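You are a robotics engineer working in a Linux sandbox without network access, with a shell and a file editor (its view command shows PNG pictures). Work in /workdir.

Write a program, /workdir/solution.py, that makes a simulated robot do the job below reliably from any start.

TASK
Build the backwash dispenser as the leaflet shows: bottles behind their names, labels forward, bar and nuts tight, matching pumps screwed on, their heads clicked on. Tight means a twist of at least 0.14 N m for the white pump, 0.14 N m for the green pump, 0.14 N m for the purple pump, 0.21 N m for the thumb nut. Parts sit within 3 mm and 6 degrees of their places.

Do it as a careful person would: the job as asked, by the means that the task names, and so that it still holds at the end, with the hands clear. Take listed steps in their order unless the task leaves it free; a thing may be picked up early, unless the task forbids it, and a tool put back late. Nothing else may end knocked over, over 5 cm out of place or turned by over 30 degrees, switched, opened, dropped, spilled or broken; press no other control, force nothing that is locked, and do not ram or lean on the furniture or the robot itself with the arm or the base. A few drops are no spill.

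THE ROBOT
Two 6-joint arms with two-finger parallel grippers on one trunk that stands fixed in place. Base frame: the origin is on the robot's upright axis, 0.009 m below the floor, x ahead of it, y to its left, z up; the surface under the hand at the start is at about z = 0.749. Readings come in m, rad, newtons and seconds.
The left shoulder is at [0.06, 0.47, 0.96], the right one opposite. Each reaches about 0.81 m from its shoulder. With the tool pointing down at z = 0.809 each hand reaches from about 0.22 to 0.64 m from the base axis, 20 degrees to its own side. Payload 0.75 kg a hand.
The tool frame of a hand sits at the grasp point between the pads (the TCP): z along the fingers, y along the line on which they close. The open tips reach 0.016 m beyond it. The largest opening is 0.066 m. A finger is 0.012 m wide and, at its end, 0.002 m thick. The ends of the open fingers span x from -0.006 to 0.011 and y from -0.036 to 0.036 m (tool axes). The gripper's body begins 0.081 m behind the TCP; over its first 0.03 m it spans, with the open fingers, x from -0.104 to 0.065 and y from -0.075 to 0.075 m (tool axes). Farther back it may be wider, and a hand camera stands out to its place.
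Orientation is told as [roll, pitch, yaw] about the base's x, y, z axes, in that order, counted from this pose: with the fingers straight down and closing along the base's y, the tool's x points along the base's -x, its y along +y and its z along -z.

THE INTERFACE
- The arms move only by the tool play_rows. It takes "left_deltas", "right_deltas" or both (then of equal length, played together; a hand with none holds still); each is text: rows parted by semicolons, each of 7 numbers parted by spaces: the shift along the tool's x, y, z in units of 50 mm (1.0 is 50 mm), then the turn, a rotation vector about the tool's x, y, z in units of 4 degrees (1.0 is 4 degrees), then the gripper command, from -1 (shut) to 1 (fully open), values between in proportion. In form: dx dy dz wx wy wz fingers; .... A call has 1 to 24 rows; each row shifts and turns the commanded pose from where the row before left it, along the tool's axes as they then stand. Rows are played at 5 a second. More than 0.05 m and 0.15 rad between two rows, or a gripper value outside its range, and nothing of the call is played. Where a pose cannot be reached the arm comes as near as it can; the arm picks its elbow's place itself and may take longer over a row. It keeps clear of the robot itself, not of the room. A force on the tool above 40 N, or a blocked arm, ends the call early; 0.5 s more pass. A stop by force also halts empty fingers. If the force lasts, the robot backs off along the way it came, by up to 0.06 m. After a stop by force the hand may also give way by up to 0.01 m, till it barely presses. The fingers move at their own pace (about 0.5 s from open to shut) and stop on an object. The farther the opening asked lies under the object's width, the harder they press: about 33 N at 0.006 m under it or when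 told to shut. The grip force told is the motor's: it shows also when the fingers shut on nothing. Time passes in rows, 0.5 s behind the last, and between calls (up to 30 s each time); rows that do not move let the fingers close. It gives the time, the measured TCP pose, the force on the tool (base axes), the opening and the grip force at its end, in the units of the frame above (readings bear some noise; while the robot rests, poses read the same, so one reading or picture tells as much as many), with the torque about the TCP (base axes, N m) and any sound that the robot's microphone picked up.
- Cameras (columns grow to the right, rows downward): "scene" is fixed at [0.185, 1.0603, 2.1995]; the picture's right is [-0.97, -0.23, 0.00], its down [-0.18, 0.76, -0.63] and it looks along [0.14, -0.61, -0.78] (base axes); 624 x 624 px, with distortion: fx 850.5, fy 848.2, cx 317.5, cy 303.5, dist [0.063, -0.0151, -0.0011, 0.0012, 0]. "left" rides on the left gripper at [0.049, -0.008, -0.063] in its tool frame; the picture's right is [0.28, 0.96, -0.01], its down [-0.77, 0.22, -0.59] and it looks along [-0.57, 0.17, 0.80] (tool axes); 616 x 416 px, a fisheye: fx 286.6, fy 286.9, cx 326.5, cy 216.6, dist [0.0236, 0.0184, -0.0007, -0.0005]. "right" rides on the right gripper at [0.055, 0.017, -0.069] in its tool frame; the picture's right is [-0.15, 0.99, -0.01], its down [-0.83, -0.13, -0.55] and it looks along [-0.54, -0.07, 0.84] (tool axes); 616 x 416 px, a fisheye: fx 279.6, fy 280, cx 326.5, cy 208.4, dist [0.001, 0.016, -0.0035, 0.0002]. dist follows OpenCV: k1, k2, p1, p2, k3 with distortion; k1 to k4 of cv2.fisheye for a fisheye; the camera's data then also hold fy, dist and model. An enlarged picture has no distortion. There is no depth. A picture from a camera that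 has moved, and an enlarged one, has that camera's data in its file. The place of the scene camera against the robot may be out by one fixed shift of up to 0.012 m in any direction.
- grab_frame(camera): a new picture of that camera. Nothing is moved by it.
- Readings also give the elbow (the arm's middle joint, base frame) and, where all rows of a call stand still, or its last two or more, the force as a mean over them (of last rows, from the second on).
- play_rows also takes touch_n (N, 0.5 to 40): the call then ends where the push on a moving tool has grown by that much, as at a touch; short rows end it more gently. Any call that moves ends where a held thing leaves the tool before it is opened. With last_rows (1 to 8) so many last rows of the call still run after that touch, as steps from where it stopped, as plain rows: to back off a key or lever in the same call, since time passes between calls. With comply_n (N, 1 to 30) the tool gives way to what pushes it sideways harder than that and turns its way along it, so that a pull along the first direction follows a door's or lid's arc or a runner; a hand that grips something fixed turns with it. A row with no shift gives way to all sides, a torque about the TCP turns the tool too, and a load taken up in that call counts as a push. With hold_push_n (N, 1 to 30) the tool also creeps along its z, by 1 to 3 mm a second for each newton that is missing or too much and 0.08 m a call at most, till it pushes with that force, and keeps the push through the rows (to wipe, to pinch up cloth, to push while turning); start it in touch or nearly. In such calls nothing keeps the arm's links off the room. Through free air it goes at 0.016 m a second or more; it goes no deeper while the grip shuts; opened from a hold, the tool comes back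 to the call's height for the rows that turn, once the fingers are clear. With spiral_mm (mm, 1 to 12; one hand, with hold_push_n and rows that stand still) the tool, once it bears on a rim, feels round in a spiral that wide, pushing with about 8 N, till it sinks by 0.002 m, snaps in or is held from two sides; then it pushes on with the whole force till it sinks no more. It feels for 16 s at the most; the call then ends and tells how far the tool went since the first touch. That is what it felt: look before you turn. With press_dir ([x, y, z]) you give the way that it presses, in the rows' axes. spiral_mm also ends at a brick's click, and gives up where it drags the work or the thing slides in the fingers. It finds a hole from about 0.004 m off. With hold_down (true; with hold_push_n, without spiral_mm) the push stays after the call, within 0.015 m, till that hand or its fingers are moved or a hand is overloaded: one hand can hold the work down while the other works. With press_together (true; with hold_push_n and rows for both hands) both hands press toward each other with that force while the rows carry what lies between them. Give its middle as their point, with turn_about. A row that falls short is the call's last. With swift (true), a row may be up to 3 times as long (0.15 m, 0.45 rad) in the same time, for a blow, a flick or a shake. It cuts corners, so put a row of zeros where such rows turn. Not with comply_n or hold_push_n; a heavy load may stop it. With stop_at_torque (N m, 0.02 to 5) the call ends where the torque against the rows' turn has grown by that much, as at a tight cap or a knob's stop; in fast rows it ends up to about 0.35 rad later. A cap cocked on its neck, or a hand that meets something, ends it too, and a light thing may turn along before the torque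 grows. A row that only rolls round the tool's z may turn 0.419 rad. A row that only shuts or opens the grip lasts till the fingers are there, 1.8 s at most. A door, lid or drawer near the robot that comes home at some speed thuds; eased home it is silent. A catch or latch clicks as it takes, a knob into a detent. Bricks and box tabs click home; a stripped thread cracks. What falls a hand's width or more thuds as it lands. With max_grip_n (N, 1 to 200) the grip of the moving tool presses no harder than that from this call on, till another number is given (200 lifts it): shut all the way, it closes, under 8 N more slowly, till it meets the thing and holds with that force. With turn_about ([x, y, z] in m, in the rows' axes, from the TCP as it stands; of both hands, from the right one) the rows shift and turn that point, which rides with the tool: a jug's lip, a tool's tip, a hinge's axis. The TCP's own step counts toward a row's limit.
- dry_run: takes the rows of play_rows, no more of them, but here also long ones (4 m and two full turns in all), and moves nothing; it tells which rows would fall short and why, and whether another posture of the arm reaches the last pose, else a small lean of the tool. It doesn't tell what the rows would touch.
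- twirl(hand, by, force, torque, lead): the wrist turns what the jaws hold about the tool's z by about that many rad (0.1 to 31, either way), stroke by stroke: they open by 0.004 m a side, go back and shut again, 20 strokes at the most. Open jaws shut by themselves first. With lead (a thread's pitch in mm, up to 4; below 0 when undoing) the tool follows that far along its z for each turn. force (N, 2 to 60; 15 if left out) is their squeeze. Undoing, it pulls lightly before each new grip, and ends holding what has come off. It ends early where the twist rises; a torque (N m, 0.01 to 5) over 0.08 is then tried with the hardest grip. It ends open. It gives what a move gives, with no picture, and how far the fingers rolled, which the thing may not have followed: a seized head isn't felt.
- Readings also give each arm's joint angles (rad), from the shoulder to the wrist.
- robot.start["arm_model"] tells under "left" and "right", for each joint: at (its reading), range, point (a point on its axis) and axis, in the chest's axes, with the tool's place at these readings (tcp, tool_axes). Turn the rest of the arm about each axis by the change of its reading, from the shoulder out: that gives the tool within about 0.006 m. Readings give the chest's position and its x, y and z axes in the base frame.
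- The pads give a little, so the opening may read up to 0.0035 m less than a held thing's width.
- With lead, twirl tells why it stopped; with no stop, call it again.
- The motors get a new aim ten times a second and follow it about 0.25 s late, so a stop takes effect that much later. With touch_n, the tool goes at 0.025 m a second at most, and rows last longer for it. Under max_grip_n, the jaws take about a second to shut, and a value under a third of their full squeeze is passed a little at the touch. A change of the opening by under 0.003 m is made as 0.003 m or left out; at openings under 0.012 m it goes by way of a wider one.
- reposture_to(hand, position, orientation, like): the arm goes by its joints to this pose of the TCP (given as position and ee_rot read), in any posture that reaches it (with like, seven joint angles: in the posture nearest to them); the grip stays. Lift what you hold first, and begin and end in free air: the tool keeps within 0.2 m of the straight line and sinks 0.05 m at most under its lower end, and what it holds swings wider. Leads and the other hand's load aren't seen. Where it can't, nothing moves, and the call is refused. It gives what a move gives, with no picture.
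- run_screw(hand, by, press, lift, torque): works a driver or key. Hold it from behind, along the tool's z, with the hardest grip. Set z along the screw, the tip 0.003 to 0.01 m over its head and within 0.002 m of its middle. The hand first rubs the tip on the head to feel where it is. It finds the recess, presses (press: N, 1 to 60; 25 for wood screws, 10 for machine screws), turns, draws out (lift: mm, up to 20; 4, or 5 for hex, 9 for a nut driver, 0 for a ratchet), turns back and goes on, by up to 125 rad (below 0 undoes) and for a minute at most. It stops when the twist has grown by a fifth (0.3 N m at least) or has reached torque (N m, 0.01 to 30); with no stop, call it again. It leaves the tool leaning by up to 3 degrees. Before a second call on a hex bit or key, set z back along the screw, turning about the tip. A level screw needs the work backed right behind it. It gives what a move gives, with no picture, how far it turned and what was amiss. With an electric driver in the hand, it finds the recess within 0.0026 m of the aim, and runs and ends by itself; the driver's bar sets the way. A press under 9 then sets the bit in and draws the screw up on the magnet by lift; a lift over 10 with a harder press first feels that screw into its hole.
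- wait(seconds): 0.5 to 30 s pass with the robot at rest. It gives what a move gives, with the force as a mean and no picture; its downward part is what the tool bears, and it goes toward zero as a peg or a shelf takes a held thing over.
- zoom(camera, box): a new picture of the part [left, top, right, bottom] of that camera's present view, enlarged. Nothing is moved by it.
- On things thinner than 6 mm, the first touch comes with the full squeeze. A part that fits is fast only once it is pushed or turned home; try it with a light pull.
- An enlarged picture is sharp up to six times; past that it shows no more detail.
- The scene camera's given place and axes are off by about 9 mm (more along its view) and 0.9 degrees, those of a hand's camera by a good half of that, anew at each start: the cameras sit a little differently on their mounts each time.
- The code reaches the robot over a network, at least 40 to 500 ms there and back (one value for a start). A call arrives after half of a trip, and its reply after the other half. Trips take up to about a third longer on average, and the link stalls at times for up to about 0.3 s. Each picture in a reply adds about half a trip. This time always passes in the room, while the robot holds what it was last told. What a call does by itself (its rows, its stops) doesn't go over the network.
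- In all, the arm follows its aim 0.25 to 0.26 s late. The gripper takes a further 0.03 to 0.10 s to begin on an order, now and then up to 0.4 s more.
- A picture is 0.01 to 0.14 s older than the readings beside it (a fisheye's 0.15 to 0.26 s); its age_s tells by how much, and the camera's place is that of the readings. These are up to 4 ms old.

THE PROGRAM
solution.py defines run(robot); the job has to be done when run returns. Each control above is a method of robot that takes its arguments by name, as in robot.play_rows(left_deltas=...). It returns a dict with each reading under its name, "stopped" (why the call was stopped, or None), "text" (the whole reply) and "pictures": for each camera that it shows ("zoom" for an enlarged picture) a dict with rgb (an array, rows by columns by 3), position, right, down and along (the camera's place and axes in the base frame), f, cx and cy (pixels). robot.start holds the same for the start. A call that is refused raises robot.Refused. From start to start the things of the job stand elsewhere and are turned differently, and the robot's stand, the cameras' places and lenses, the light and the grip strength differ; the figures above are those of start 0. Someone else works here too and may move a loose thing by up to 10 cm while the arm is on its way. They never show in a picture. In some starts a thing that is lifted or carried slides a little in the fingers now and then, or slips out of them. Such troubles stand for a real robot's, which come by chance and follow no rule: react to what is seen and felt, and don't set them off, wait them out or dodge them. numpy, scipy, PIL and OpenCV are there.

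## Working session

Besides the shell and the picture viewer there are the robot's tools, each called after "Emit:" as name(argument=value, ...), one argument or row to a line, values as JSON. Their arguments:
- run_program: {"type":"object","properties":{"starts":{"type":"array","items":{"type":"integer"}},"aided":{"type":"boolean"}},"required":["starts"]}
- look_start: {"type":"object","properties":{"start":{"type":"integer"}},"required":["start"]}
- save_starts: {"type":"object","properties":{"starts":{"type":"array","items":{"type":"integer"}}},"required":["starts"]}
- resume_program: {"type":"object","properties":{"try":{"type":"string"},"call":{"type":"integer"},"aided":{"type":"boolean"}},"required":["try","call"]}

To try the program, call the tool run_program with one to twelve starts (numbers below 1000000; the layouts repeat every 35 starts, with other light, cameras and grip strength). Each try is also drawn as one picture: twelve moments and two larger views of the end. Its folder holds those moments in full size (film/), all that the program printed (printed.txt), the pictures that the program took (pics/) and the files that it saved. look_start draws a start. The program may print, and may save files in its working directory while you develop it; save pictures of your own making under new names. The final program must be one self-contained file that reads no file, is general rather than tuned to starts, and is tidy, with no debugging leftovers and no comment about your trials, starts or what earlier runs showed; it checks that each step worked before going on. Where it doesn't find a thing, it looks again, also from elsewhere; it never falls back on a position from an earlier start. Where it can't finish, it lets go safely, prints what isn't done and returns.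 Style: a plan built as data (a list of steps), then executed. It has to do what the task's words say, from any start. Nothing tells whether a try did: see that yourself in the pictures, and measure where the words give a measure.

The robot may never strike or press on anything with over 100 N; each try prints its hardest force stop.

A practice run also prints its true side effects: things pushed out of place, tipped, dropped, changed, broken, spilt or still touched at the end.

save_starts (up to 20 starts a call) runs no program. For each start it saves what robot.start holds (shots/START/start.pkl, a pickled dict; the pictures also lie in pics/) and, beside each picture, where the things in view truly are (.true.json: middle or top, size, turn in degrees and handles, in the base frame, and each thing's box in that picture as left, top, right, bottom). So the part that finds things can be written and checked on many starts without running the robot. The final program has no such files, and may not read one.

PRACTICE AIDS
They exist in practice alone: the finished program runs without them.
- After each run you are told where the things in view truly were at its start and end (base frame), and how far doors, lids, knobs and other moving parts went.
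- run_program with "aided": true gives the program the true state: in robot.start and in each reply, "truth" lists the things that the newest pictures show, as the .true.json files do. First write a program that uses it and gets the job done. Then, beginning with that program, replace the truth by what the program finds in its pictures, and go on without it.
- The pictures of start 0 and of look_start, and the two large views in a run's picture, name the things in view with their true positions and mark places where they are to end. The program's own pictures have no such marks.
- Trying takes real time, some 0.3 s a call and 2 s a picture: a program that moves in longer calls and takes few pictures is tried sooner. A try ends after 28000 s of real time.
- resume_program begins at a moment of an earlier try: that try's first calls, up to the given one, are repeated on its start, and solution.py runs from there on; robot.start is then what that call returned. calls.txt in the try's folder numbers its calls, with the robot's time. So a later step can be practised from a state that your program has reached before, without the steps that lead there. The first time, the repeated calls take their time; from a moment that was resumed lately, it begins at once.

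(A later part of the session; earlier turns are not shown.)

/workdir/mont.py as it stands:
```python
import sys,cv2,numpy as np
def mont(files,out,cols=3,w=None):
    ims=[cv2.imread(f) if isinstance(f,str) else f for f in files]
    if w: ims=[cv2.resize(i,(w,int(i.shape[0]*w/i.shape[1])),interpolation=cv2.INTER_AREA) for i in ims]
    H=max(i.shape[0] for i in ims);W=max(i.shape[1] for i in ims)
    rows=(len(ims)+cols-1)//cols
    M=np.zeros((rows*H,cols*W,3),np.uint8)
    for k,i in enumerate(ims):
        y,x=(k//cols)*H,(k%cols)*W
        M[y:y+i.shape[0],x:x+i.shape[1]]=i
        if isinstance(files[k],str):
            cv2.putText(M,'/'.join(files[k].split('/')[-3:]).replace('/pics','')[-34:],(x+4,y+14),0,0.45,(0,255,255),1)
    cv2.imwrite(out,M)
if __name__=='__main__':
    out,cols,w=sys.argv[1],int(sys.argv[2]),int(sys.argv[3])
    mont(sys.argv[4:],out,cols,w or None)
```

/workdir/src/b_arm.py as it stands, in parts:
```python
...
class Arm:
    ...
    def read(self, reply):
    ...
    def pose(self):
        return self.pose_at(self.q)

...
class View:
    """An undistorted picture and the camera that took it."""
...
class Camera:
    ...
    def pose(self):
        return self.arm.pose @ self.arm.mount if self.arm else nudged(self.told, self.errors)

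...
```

Emit:
run_program(
  starts=[35,36,37,38,39,40,41,43,44,45,47,48],
  aided=true,
)

```text
start 35: the program ran to its end; ended at 113 s after 64 calls; force stops 0; side effects: none; picture: runs/030_start35/film.png
truly, at the start (base frame, m): dispenser base middle [0.518, 0.0, 0.806], turned 124.0 degrees; white shampoo bottle middle [0.553, 0.294, 0.804], turned -109.0 degrees; green conditioner bottle middle [0.549, 0.153, 0.804], turned -88.0 degrees; purple toner bottle middle [0.638, 0.326, 0.804], turned -117.0 degrees; locking bar middle [0.46, 0.327, 0.765], turned 54.0 degrees; white pump middle [0.511, -0.311, 0.82], turned -93.0 degrees; white pump head middle [0.353, -0.396, 0.759], turned 76.0 degrees; green pump middle [0.494, -0.256, 0.82], turned -64.0 degrees; green pump head middle [0.293, -0.324, 0.759], turned -60.0 degrees; purple pump middle [0.529, -0.367, 0.82], turned -136.0 degrees; purple pump head middle [0.4, -0.267, 0.759], turned 116.0 degrees; thumb nut middle [0.314, -0.141, 0.756], turned -51.0 degrees; thumb nut middle [0.299, -0.248, 0.756], turned 93.0 degrees; pump stand middle [0.511, -0.311, 0.796], turned -73.0 degrees; bar rest middle [0.459, 0.333, 0.756], turned -104.0 degrees
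truly, at the end (base frame, m): dispenser base middle [0.518, 0.0, 0.806], turned 124.0 degrees; white shampoo bottle middle [0.553, 0.294, 0.804], turned -109.0 degrees; green conditioner bottle middle [0.549, 0.153, 0.804], turned -88.0 degrees; purple toner bottle middle [0.638, 0.326, 0.804], turned -117.0 degrees; locking bar middle [0.46, 0.327, 0.765], turned 54.0 degrees; white pump middle [0.511, -0.311, 0.82], turned -93.0 degrees; white pump head middle [0.353, -0.396, 0.759], turned 76.0 degrees; green pump middle [0.494, -0.256, 0.82], turned -64.0 degrees; green pump head middle [0.293, -0.324, 0.759], turned -60.0 degrees; purple pump middle [0.529, -0.367, 0.82], turned -136.0 degrees; purple pump head middle [0.4, -0.267, 0.759], turned 116.0 degrees; thumb nut middle [0.314, -0.141, 0.756], turned -51.0 degrees; thumb nut middle [0.299, -0.248, 0.756], turned 93.0 degrees
e0.17 min 32.0 scene [229. 387.] 15 cpu6

start 36: the program ran to its end; ended at 110 s after 64 calls; force stops 0; side effects: none; picture: runs/030_start36/film.png
truly, at the start (base frame, m): dispenser base middle [0.495, -0.051, 0.798], turned 15.0 degrees; white shampoo bottle middle [0.656, 0.163, 0.797], turned -56.0 degrees; green conditioner bottle middle [0.556, 0.375, 0.797], turned -100.0 degrees; purple toner bottle middle [0.511, 0.252, 0.797], turned -167.0 degrees; locking bar middle [0.427, 0.215, 0.752], turned 90.0 degrees; white pump middle [0.582, -0.284, 0.813], turned -144.0 degrees; white pump head middle [0.446, -0.264, 0.748], turned -98.0 degrees; green pump middle [0.542, -0.237, 0.813], turned -65.0 degrees; green pump head middle [0.385, -0.514, 0.748], turned -93.0 degrees; purple pump middle [0.622, -0.332, 0.813], turned 78.0 degrees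; purple pump head middle [0.413, -0.315, 0.748], turned -125.0 degrees; thumb nut middle [0.32, -0.282, 0.745], turned 22.0 degrees; thumb nut middle [0.362, -0.393, 0.745], turned -84.0 degrees; pump stand middle [0.582, -0.284, 0.788], turned -50.0 degrees; bar rest middle [0.424, 0.215, 0.743], turned -90.0 degrees
truly, at the end (base frame, m): dispenser base middle [0.495, -0.051, 0.798], turned 15.0 degrees; white shampoo bottle middle [0.656, 0.163, 0.797], turned -56.0 degrees; green conditioner bottle middle [0.556, 0.375, 0.797], turned -100.0 degrees; purple toner bottle middle [0.511, 0.252, 0.797], turned -167.0 degrees; locking bar middle [0.427, 0.215, 0.752], turned 90.0 degrees; white pump middle [0.582, -0.284, 0.813], turned -144.0 degrees; white pump head middle [0.446, -0.264, 0.748], turned -98.0 degrees; green pump middle [0.542, -0.237, 0.813], turned -65.0 degrees; green pump head middle [0.385, -0.514, 0.748], turned -93.0 degrees; purple pump middle [0.622, -0.332, 0.813], turned 78.0 degrees; purple pump head middle [0.413, -0.315, 0.748], turned -125.0 degrees; thumb nut middle [0.32, -0.282, 0.745], turned 22.0 degrees; thumb nut middle [0.362, -0.393, 0.745], turned -84.0 degrees
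e0.18 min 160.0 scene [168. 215.] 15 cpu9

start 37: the program ran to its end; ended at 109 s after 64 calls; force stops 0; side effects: none; picture: runs/030_start37/film.png
truly, at the start (base frame, m): dispenser base middle [0.565, -0.034, 0.808], turned -97.0 degrees; white shampoo bottle middle [0.489, 0.324, 0.807], turned -153.0 degrees; green conditioner bottle middle [0.631, 0.4, 0.807], turned -58.0 degrees; purple toner bottle middle [0.594, 0.206, 0.807], turned -94.0 degrees; locking bar middle [0.387, 0.265, 0.763], turned -84.0 degrees; white pump middle [0.594, -0.43, 0.823], turned -61.0 degrees; white pump head middle [0.408, -0.378, 0.759], turned -49.0 degrees; green pump middle [0.666, -0.332, 0.823], turned 122.0 degrees; green pump head middle [0.585, -0.254, 0.759], turned 73.0 degrees; purple pump middle [0.63, -0.381, 0.823], turned 79.0 degrees; purple pump head middle [0.408, -0.465, 0.759], turned 84.0 degrees; thumb nut middle [0.482, -0.217, 0.756], turned -89.0 degrees; thumb nut middle [0.376, -0.226, 0.756], turned -72.0 degrees; bar rest middle [0.382, 0.262, 0.755], turned -95.0 degrees
truly, at the end (base frame, m): dispenser base middle [0.565, -0.034, 0.808], turned -97.0 degrees; white shampoo bottle middle [0.489, 0.324, 0.807], turned -153.0 degrees; green conditioner bottle middle [0.631, 0.4, 0.807], turned -58.0 degrees; purple toner bottle middle [0.594, 0.206, 0.807], turned -94.0 degrees; locking bar middle [0.387, 0.265, 0.763], turned -84.0 degrees; white pump middle [0.594, -0.43, 0.823], turned -61.0 degrees; white pump head middle [0.408, -0.378, 0.759], turned -49.0 degrees; green pump middle [0.666, -0.332, 0.823], turned 122.0 degrees; green pump head middle [0.585, -0.254, 0.759], turned 73.0 degrees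; purple pump middle [0.63, -0.381, 0.823], turned 79.0 degrees; purple pump head middle [0.408, -0.465, 0.759], turned 84.0 degrees; thumb nut middle [0.482, -0.217, 0.756], turned -89.0 degrees; thumb nut middle [0.376, -0.226, 0.756], turned -72.0 degrees
e0.18 min 193.0 scene [303. 368.] 15 cpu8

start 38: the program ran to its end; ended at 106 s after 64 calls; force stops 0; side effects: none; picture: runs/030_start38/film.png
truly, at the start (base frame, m): dispenser base middle [0.492, 0.024, 0.808], turned 6.0 degrees; white shampoo bottle middle [0.642, 0.239, 0.806], turned -98.0 degrees; green conditioner bottle middle [0.664, 0.37, 0.806], turned 119.0 degrees; purple toner bottle middle [0.549, 0.152, 0.806], turned 18.0 degrees; locking bar middle [0.384, 0.246, 0.764], turned 97.0 degrees; white pump middle [0.633, -0.259, 0.822], turned 146.0 degrees; white pump head middle [0.467, -0.205, 0.758], turned -73.0 degrees; green pump middle [0.564, -0.359, 0.822], turned -103.0 degrees; green pump head middle [0.497, -0.418, 0.758], turned -112.0 degrees; purple pump middle [0.599, -0.309, 0.822], turned 91.0 degrees; purple pump head middle [0.336, -0.148, 0.758], turned -62.0 degrees; thumb nut middle [0.332, -0.235, 0.755], turned -53.0 degrees; thumb nut middle [0.341, -0.327, 0.755], turned -143.0 degrees; bar rest middle [0.387, 0.246, 0.754], turned -89.0 degrees; pump stand middle [0.599, -0.309, 0.797], turned -125.0 degrees
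truly, at the end (base frame, m): dispenser base middle [0.492, 0.024, 0.808], turned 6.0 degrees; white shampoo bottle middle [0.642, 0.239, 0.806], turned -98.0 degrees; green conditioner bottle middle [0.664, 0.37, 0.806], turned 119.0 degrees; purple toner bottle middle [0.549, 0.152, 0.806], turned 18.0 degrees; locking bar middle [0.384, 0.246, 0.764], turned 97.0 degrees; white pump middle [0.633, -0.259, 0.822], turned 146.0 degrees; white pump head middle [0.467, -0.205, 0.758], turned -73.0 degrees; green pump middle [0.564, -0.359, 0.822], turned -103.0 degrees; green pump head middle [0.497, -0.418, 0.758], turned -112.0 degrees; purple pump middle [0.599, -0.309, 0.822], turned 91.0 degrees; purple pump head middle [0.336, -0.148, 0.758], turned -62.0 degrees; thumb nut middle [0.332, -0.235, 0.755], turned -53.0 degrees; thumb nut middle [0.341, -0.327, 0.755], turned -143.0 degrees
e0.19 min 125.0 scene [125. 346.] 15 cpu8

start 39: the program ran to its end; ended at 103 s after 64 calls; force stops 0; side effects: none; picture: runs/030_start39/film.png
truly, at the start (base frame, m): dispenser base middle [0.481, 0.128, 0.79], turned -74.0 degrees; white shampoo bottle middle [0.491, 0.441, 0.788], turned 144.0 degrees; green conditioner bottle middle [0.406, 0.513, 0.788], turned -59.0 degrees; purple toner bottle middle [0.39, 0.389, 0.788], turned -121.0 degrees; locking bar middle [0.287, 0.307, 0.746], turned 87.0 degrees; white pump middle [0.559, -0.177, 0.804], turned -80.0 degrees; white pump head middle [0.484, -0.228, 0.741], turned -96.0 degrees; green pump middle [0.574, -0.296, 0.804], turned -81.0 degrees; green pump head middle [0.434, -0.149, 0.741], turned -59.0 degrees; purple pump middle [0.567, -0.236, 0.804], turned -95.0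 degrees; purple pump head middle [0.361, -0.301, 0.741], turned 60.0 degrees; thumb nut middle [0.369, -0.033, 0.738], turned -50.0 degrees; thumb nut middle [0.315, -0.131, 0.738], turned -71.0 degrees; pump stand middle [0.567, -0.236, 0.78], turned -83.0 degrees; bar rest middle [0.289, 0.306, 0.737], turned -98.0 degrees
truly, at the end (base frame, m): dispenser base middle [0.481, 0.128, 0.79], turned -74.0 degrees; white shampoo bottle middle [0.491, 0.441, 0.788], turned 144.0 degrees; green conditioner bottle middle [0.406, 0.513, 0.788], turned -59.0 degrees; purple toner bottle middle [0.39, 0.389, 0.788], turned -121.0 degrees; locking bar middle [0.287, 0.307, 0.746], turned 87.0 degrees; white pump middle [0.559, -0.177, 0.804], turned -80.0 degrees; white pump head middle [0.484, -0.228, 0.741], turned -96.0 degrees; green pump middle [0.574, -0.296, 0.804], turned -81.0 degrees; green pump head middle [0.434, -0.149, 0.741], turned -59.0 degrees; purple pump middle [0.567, -0.236, 0.804], turned -95.0 degrees; purple pump head middle [0.361, -0.301, 0.741], turned 60.0 degrees; thumb nut middle [0.369, -0.033, 0.738], turned -50.0 degrees; thumb nut middle [0.315, -0.131, 0.738], turned -71.0 degrees
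e0.18 min 18.0 scene [241. 456.] 15 cpu7

start 40: the program ran to its end; ended at 101 s after 64 calls; force stops 0; side effects: none; picture: runs/030_start40/film.png
truly, at the start (base frame, m): dispenser base middle [0.479, -0.022, 0.807], turned 0.0 degrees; white shampoo bottle middle [0.566, 0.236, 0.805], turned 144.0 degrees; green conditioner bottle middle [0.506, 0.072, 0.805], turned -123.0 degrees; purple toner bottle middle [0.532, 0.345, 0.805], turned -106.0 degrees; locking bar middle [0.435, 0.317, 0.762], turned 87.0 degrees; white pump middle [0.617, -0.332, 0.822], turned 60.0 degrees; white pump head middle [0.395, -0.419, 0.757], turned -60.0 degrees; green pump middle [0.607, -0.393, 0.822], turned -116.0 degrees; green pump head middle [0.404, -0.32, 0.757], turned 48.0 degrees; purple pump middle [0.598, -0.454, 0.822], turned 120.0 degrees; purple pump head middle [0.495, -0.215, 0.757], turned -127.0 degrees; thumb nut middle [0.357, -0.125, 0.753], turned -9.0 degrees; thumb nut middle [0.383, -0.219, 0.753], turned 153.0 degrees; pump stand middle [0.607, -0.393, 0.796], turned -99.0 degrees; bar rest middle [0.44, 0.32, 0.753], turned -93.0 degrees
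truly, at the end (base frame, m): dispenser base middle [0.479, -0.022, 0.807], turned 0.0 degrees; white shampoo bottle middle [0.566, 0.236, 0.805], turned 144.0 degrees; green conditioner bottle middle [0.506, 0.072, 0.805], turned -123.0 degrees; purple toner bottle middle [0.532, 0.345, 0.805], turned -106.0 degrees; locking bar middle [0.435, 0.317, 0.762], turned 87.0 degrees; white pump middle [0.617, -0.332, 0.822], turned 60.0 degrees; white pump head middle [0.395, -0.419, 0.757], turned -60.0 degrees; green pump middle [0.607, -0.393, 0.822], turned -116.0 degrees; green pump head middle [0.404, -0.32, 0.757], turned 48.0 degrees; purple pump middle [0.598, -0.454, 0.822], turned 120.0 degrees; purple pump head middle [0.495, -0.215, 0.757], turned -127.0 degrees; thumb nut middle [0.357, -0.125, 0.753], turned -9.0 degrees; thumb nut middle [0.383, -0.219, 0.753], turned 153.0 degrees
e0.18 min 98.0 scene [183. 328.] 15 cpu8

start 41: the program ran to its end; ended at 101 s after 64 calls; force stops 0; side effects: none; picture: runs/030_start41/film.png
truly, at the start (base frame, m): dispenser base middle [0.421, 0.0, 0.791], turned -38.0 degrees; white shampoo bottle middle [0.56, 0.285, 0.789], turned -22.0 degrees; green conditioner bottle middle [0.565, 0.392, 0.789], turned -101.0 degrees; purple toner bottle middle [0.487, 0.183, 0.789], turned -178.0 degrees; locking bar middle [0.325, 0.376, 0.746], turned -96.0 degrees; white pump middle [0.542, -0.26, 0.805], turned 93.0 degrees; white pump head middle [0.246, -0.364, 0.742], turned -112.0 degrees; green pump middle [0.513, -0.378, 0.805], turned 100.0 degrees; green pump head middle [0.372, -0.231, 0.742], turned 127.0 degrees; purple pump middle [0.527, -0.319, 0.805], turned -147.0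 degrees; purple pump head middle [0.292, -0.328, 0.742], turned -73.0 degrees; thumb nut middle [0.266, -0.18, 0.738], turned 133.0 degrees; thumb nut middle [0.259, -0.267, 0.738], turned -106.0 degrees; pump stand middle [0.527, -0.319, 0.78], turned -104.0 degrees; leaflet middle [0.733, 0.035, 0.868], turned -85.0 degrees; bar rest middle [0.321, 0.372, 0.737], turned -90.0 degrees
truly, at the end (base frame, m): dispenser base middle [0.421, 0.0, 0.791], turned -38.0 degrees; white shampoo bottle middle [0.56, 0.285, 0.789], turned -22.0 degrees; green conditioner bottle middle [0.565, 0.392, 0.789], turned -101.0 degrees; purple toner bottle middle [0.487, 0.183, 0.789], turned -178.0 degrees; locking bar middle [0.325, 0.376, 0.746], turned -96.0 degrees; white pump middle [0.542, -0.26, 0.805], turned 93.0 degrees; white pump head middle [0.246, -0.364, 0.742], turned -112.0 degrees; green pump middle [0.513, -0.378, 0.805], turned 100.0 degrees; green pump head middle [0.372, -0.231, 0.742], turned 127.0 degrees; purple pump middle [0.527, -0.319, 0.805], turned -147.0 degrees; purple pump head middle [0.292, -0.328, 0.742], turned -73.0 degrees; thumb nut middle [0.266, -0.18, 0.738], turned 133.0 degrees; thumb nut middle [0.259, -0.267, 0.738], turned -106.0 degrees
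e0.18 min 141.0 scene [169. 423.] 15 cpu10

start 43: the program ran to its end; ended at 111 s after 64 calls; force stops 0; side effects: none; picture: runs/030_start43/film.png
truly, at the start (base frame, m): dispenser base middle [0.574, -0.103, 0.814], turned 80.0 degrees; white shampoo bottle middle [0.639, 0.249, 0.812], turned -42.0 degrees; green conditioner bottle middle [0.486, 0.232, 0.812], turned 148.0 degrees; purple toner bottle middle [0.54, 0.136, 0.812], turned -111.0 degrees; locking bar middle [0.4, 0.135, 0.763], turned 99.0 degrees; white pump middle [0.62, -0.465, 0.83], turned 10.0 degrees; white pump head middle [0.422, -0.391, 0.76], turned -121.0 degrees; green pump middle [0.634, -0.333, 0.83], turned 143.0 degrees; green pump head middle [0.539, -0.346, 0.76], turned 113.0 degrees; purple pump middle [0.627, -0.399, 0.83], turned -150.0 degrees; purple pump head middle [0.426, -0.464, 0.76], turned 105.0 degrees; thumb nut middle [0.457, -0.312, 0.756], turned -101.0 degrees; thumb nut middle [0.374, -0.224, 0.756], turned -86.0 degrees; bar rest middle [0.404, 0.132, 0.754], turned -67.0 degrees
truly, at the end (base frame, m): dispenser base middle [0.574, -0.103, 0.814], turned 80.0 degrees; white shampoo bottle middle [0.639, 0.249, 0.812], turned -42.0 degrees; green conditioner bottle middle [0.486, 0.232, 0.812], turned 148.0 degrees; purple toner bottle middle [0.54, 0.136, 0.812], turned -111.0 degrees; locking bar middle [0.4, 0.135, 0.763], turned 99.0 degrees; white pump middle [0.62, -0.465, 0.83], turned 10.0 degrees; white pump head middle [0.422, -0.391, 0.76], turned -121.0 degrees; green pump middle [0.634, -0.333, 0.83], turned 143.0 degrees; green pump head middle [0.539, -0.346, 0.76], turned 113.0 degrees; purple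 pump middle [0.627, -0.399, 0.83], turned -150.0 degrees; purple pump head middle [0.426, -0.464, 0.76], turned 105.0 degrees; thumb nut middle [0.457, -0.312, 0.756], turned -101.0 degrees; thumb nut middle [0.374, -0.224, 0.756], turned -86.0 degrees
e0.18 min 222.0 scene [222. 423.] 15 cpu9

start 44: the program ran to its end; ended at 115 s after 64 calls; force stops 0; side effects: none; picture: runs/030_start44/film.png
truly, at the start (base frame, m): dispenser base middle [0.486, -0.01, 0.793], turned 22.0 degrees; white shampoo bottle middle [0.561, 0.362, 0.791], turned -104.0 degrees; green conditioner bottle middle [0.702, 0.449, 0.791], turned -96.0 degrees; purple toner bottle middle [0.535, 0.259, 0.791], turned -38.0 degrees; locking bar middle [0.44, 0.372, 0.748], turned 82.0 degrees; white pump middle [0.594, -0.327, 0.808], turned -90.0 degrees; white pump head middle [0.455, -0.288, 0.743], turned 93.0 degrees; green pump middle [0.603, -0.266, 0.808], turned 133.0 degrees; green pump head middle [0.409, -0.146, 0.743], turned 70.0 degrees; purple pump middle [0.612, -0.204, 0.808], turned -114.0 degrees; purple pump head middle [0.473, -0.158, 0.743], turned -90.0 degrees; thumb nut middle [0.43, -0.333, 0.739], turned -60.0 degrees; thumb nut middle [0.377, -0.209, 0.739], turned 62.0 degrees; pump stand middle [0.603, -0.266, 0.782], turned -98.0 degrees; bar rest middle [0.438, 0.374, 0.739], turned -88.0 degrees
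truly, at the end (base frame, m): dispenser base middle [0.486, -0.01, 0.793], turned 22.0 degrees; white shampoo bottle middle [0.561, 0.362, 0.791], turned -104.0 degrees; green conditioner bottle middle [0.702, 0.449, 0.791], turned -96.0 degrees; purple toner bottle middle [0.535, 0.259, 0.791], turned -38.0 degrees; locking bar middle [0.44, 0.372, 0.748], turned 82.0 degrees; white pump middle [0.594, -0.327, 0.808], turned -90.0 degrees; white pump head middle [0.455, -0.288, 0.743], turned 93.0 degrees; green pump middle [0.603, -0.266, 0.808], turned 133.0 degrees; green pump head middle [0.409, -0.146, 0.743], turned 70.0 degrees; purple pump middle [0.612, -0.204, 0.808], turned -114.0 degrees; purple pump head middle [0.473, -0.158, 0.743], turned -90.0 degrees; thumb nut middle [0.43, -0.333, 0.739], turned -60.0 degrees; thumb nut middle [0.377, -0.209, 0.739], turned 62.0 degrees
e0.17 min 34.0 scene [267. 357.] 15 cpu9

start 45: the program ran to its end; ended at 121 s after 64 calls; force stops 0; side effects: none; picture: runs/030_start45/film.png
truly, at the start (base frame, m): dispenser base middle [0.47, -0.015, 0.793], turned -81.0 degrees; white shampoo bottle middle [0.333, 0.335, 0.792], turned -100.0 degrees; green conditioner bottle middle [0.472, 0.227, 0.792], turned -74.0 degrees; purple toner bottle middle [0.564, 0.414, 0.792], turned -113.0 degrees; locking bar middle [0.288, 0.147, 0.749], turned 95.0 degrees; white pump middle [0.522, -0.352, 0.808], turned 58.0 degrees; white pump head middle [0.257, -0.255, 0.744], turned -53.0 degrees; green pump middle [0.561, -0.4, 0.808], turned -20.0 degrees; green pump head middle [0.234, -0.314, 0.744], turned -103.0 degrees; purple pump middle [0.484, -0.305, 0.808], turned 14.0 degrees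; purple pump head middle [0.371, -0.447, 0.744], turned -58.0 degrees; thumb nut middle [0.304, -0.088, 0.741], turned -107.0 degrees; thumb nut middle [0.352, -0.239, 0.741], turned -113.0 degrees; bar rest middle [0.29, 0.149, 0.74], turned -102.0 degrees; pump stand middle [0.522, -0.352, 0.783], turned -51.0 degrees; leaflet middle [0.715, -0.054, 0.865], turned -74.0 degrees
truly, at the end (base frame, m): dispenser base middle [0.47, -0.015, 0.793], turned -81.0 degrees; white shampoo bottle middle [0.333, 0.335, 0.792], turned -100.0 degrees; green conditioner bottle middle [0.472, 0.227, 0.792], turned -74.0 degrees; purple toner bottle middle [0.564, 0.414, 0.792], turned -113.0 degrees; locking bar middle [0.288, 0.147, 0.749], turned 95.0 degrees; white pump middle [0.522, -0.352, 0.808], turned 58.0 degrees; white pump head middle [0.257, -0.255, 0.744], turned -53.0 degrees; green pump middle [0.561, -0.4, 0.808], turned -20.0 degrees; green pump head middle [0.234, -0.314, 0.744], turned -103.0 degrees; purple pump middle [0.484, -0.305, 0.808], turned 14.0 degrees; purple pump head middle [0.371, -0.447, 0.744], turned -58.0 degrees; thumb nut middle [0.304, -0.088, 0.741], turned -107.0 degrees; thumb nut middle [0.352, -0.239, 0.741], turned -113.0 degrees
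e0.17 min 94.0 scene [ 94. 222.] 15 cpu8

start 47: the program ran to its end; ended at 107 s after 64 calls; force stops 0; side effects: none; picture: runs/030_start47/film.png
truly, at the start (base frame, m): dispenser base middle [0.499, 0.04, 0.805], turned 65.0 degrees; white shampoo bottle middle [0.514, 0.355, 0.803], turned -82.0 degrees; green conditioner bottle middle [0.65, 0.353, 0.803], turned 165.0 degrees; purple toner bottle middle [0.55, 0.268, 0.803], turned -142.0 degrees; locking bar middle [0.429, 0.357, 0.762], turned -108.0 degrees; white pump middle [0.51, -0.286, 0.819], turned -40.0 degrees; white pump head middle [0.419, -0.161, 0.758], turned -58.0 degrees; green pump middle [0.516, -0.343, 0.819], turned 53.0 degrees; green pump head middle [0.47, -0.415, 0.758], turned -93.0 degrees; purple pump middle [0.503, -0.228, 0.819], turned 16.0 degrees; purple pump head middle [0.309, -0.256, 0.758], turned -107.0 degrees; thumb nut middle [0.358, -0.053, 0.754], turned -97.0 degrees; thumb nut middle [0.328, -0.174, 0.754], turned -51.0 degrees; pump stand middle [0.51, -0.286, 0.795], turned -83.0 degrees; bar rest middle [0.423, 0.355, 0.754], turned -102.0 degrees; leaflet middle [0.733, -0.009, 0.885], turned -103.0 degrees
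truly, at the end (base frame, m): dispenser base middle [0.499, 0.04, 0.805], turned 65.0 degrees; white shampoo bottle middle [0.514, 0.355, 0.803], turned -82.0 degrees; green conditioner bottle middle [0.65, 0.353, 0.803], turned 165.0 degrees; purple toner bottle middle [0.55, 0.268, 0.803], turned -142.0 degrees; locking bar middle [0.429, 0.357, 0.762], turned -108.0 degrees; white pump middle [0.51, -0.286, 0.819], turned -40.0 degrees; white pump head middle [0.419, -0.161, 0.758], turned -58.0 degrees; green pump middle [0.516, -0.343, 0.819], turned 53.0 degrees; green pump head middle [0.47, -0.415, 0.758], turned -93.0 degrees; purple pump middle [0.503, -0.228, 0.819], turned 16.0 degrees; purple pump head middle [0.309, -0.256, 0.758], turned -107.0 degrees; thumb nut middle [0.358, -0.053, 0.754], turned -97.0 degrees; thumb nut middle [0.328, -0.174, 0.754], turned -51.0 degrees
e0.19 min 113.0 scene [207. 371.] 15 cpu12

start 48: the program ran to its end; ended at 123 s after 64 calls; force stops 0; side effects: none; picture: runs/030_start48/film.png
truly, at the start (base frame, m): dispenser base middle [0.599, -0.063, 0.804], turned -54.0 degrees; white shampoo bottle middle [0.675, 0.171, 0.803], turned -118.0 degrees; green conditioner bottle middle [0.686, 0.255, 0.803], turned -133.0 degrees; purple toner bottle middle [0.615, 0.307, 0.803], turned -145.0 degrees; locking bar middle [0.528, 0.295, 0.762], turned -60.0 degrees; white pump middle [0.628, -0.33, 0.818], turned -129.0 degrees; white pump head middle [0.498, -0.312, 0.757], turned -128.0 degrees; green pump middle [0.615, -0.274, 0.818], turned 105.0 degrees; green pump head middle [0.444, -0.293, 0.757], turned 129.0 degrees; purple pump middle [0.641, -0.386, 0.818], turned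 -29.0 degrees; purple pump head middle [0.344, -0.403, 0.757], turned -8.0 degrees; thumb nut middle [0.34, -0.201, 0.754], turned -94.0 degrees; thumb nut middle [0.367, -0.32, 0.754], turned -101.0 degrees; bar rest middle [0.526, 0.297, 0.754], turned -93.0 degrees; pump stand middle [0.628, -0.33, 0.794], turned -77.0 degrees
truly, at the end (base frame, m): dispenser base middle [0.599, -0.063, 0.804], turned -54.0 degrees; white shampoo bottle middle [0.675, 0.171, 0.803], turned -118.0 degrees; green conditioner bottle middle [0.686, 0.255, 0.803], turned -133.0 degrees; purple toner bottle middle [0.615, 0.307, 0.803], turned -145.0 degrees; locking bar middle [0.528, 0.295, 0.762], turned -60.0 degrees; white pump middle [0.628, -0.33, 0.818], turned -129.0 degrees; white pump head middle [0.498, -0.312, 0.757], turned -128.0 degrees; green pump middle [0.615, -0.274, 0.818], turned 105.0 degrees; green pump head middle [0.444, -0.293, 0.757], turned 129.0 degrees; purple pump middle [0.641, -0.386, 0.818], turned -29.0 degrees; purple pump head middle [0.344, -0.403, 0.757], turned -8.0 degrees; thumb nut middle [0.34, -0.201, 0.754], turned -94.0 degrees; thumb nut middle [0.367, -0.32, 0.754], turned -101.0 degrees
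e0.18 min 92.0 scene [265. 306.] 15 cpu10
```

```bash
cd /workdir; cat > exp/sv.py <<'EOF'
import glob
exec(''.join(open(f).read() for f in sorted(glob.glob('/workdir/src/[a-z]_*.py'))))
import pickle,sys,time; sys.path.insert(0,'/workdir')
from mont import mont
np.set_printoptions(precision=2,suppress=True,linewidth=200)
def mkview(d):
    v=View.__new__(View); v.__dict__.update(d); v.eye=v.pose[:3,3]
    if 'jpg' in d: v.rgb=cv2.imdecode(d['jpg'],1)
    return v
def load(n):
    D=pickle.load(open('/workdir/cache/survey%d.pkl'%n,'rb')); T={}
    for t in D['truth']: T[t['name']+('2' if t['name'] in T else '')]=t
    return [mkview(v) for v in D['views']],T,D['P']
LAY=sorted(int(f.split('survey')[-1][:-4]) for f in glob.glob('/workdir/cache/survey*.pkl'))
def bgr(rgb,g=.8): return np.ascontiguousarray((255*(rgb[...,::-1]/255.)**g).astype(np.uint8))
EOF
cat > /tmp/a.py <<'EOF'
exec(open('exp/sv.py').read())
V,T,P=load(1); print(len(V),[(v.name,v.rgb.shape[0],int(v.f)) for v in V[14:]])
mont([bgr(v.rgb) for v in V[-14:]]+[bgr(V[3].rgb)],'v/a.png',5,360)
EOF
python3 /tmp/a.py
```

```text
32 [('right', 616, 294), ('right', 616, 294), ('scene', 624, 731), ('scene', 624, 1825), ('scene', 624, 1459), ('scene', 624, 1851), ('scene', 624, 2252), ('scene', 624, 1692), ('scene', 624, 2086), ('scene', 624, 2478), ('left', 616, 331), ('left', 616, 331), ('left', 616, 331), ('left', 616, 331), ('right', 616, 294), ('right', 616, 294), ('right', 616, 294), ('right', 616, 294)]
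```

View /workdir/v/a.png

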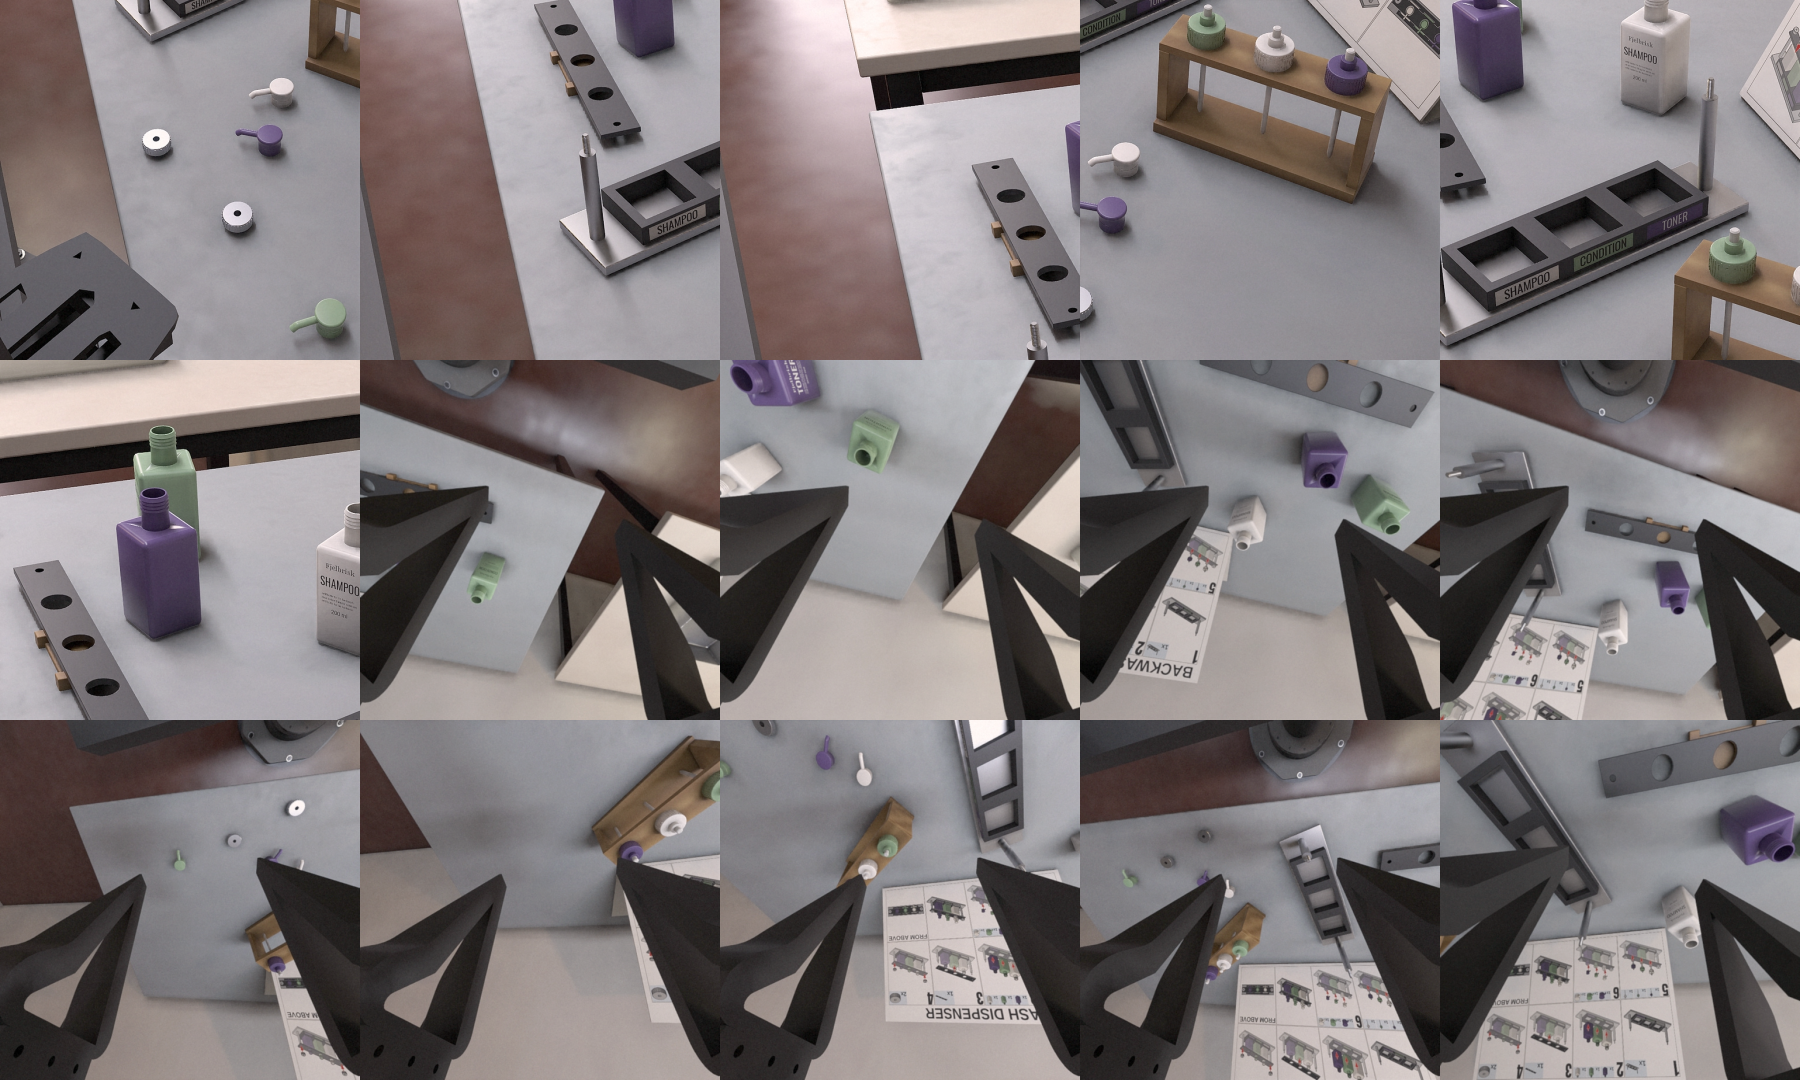

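```bash
cd /workdir; cat > /tmp/a.py <<'EOF'
exec(open('exp/sv.py').read())
ims=[]
for r,idx in(('012',[0,3,7,10,12,13,14]),('016',[0,1]),('018',[0,1,2]),('021',[0,1])):
    out=pickle.load(open(f'runs/{r}_start7/geo.pkl','rb')); print(r,[n for n,d in out])
    ims+=[bgr(out[i][1]['rgb']) for i in idx if i<len(out)]
f=sorted(glob.glob('runs/021_start7/film/*'))[-1]; print(f); ims.append(cv2.resize(cv2.imread(f),(616,616)))
mont(ims,'v/a.png',5,360)
EOF
python3 /tmp/a.py
```

```text
012 ['green conditioner bottle', 'green conditioner bottle', 'purple toner bottle', 'purple toner bottle', 'white shampoo bottle', 'white shampoo bottle', 'locking bar', 'locking bar', 'locking bar', 'locking bar', 'locking bar', 'locking bar', 'locking bar', 'locking bar', 'locking bar']
016 ['thumb nut', 'thumb nut', 'thumb nut', 'thumb nut']
018 ['purple pump', 'purple pump']
021 ['nut', 'purple pump head', 'purple pump head', 'purple pump head', 'purple pump head', 'purple pump head']
runs/021_start7/film/11_713s.png
```

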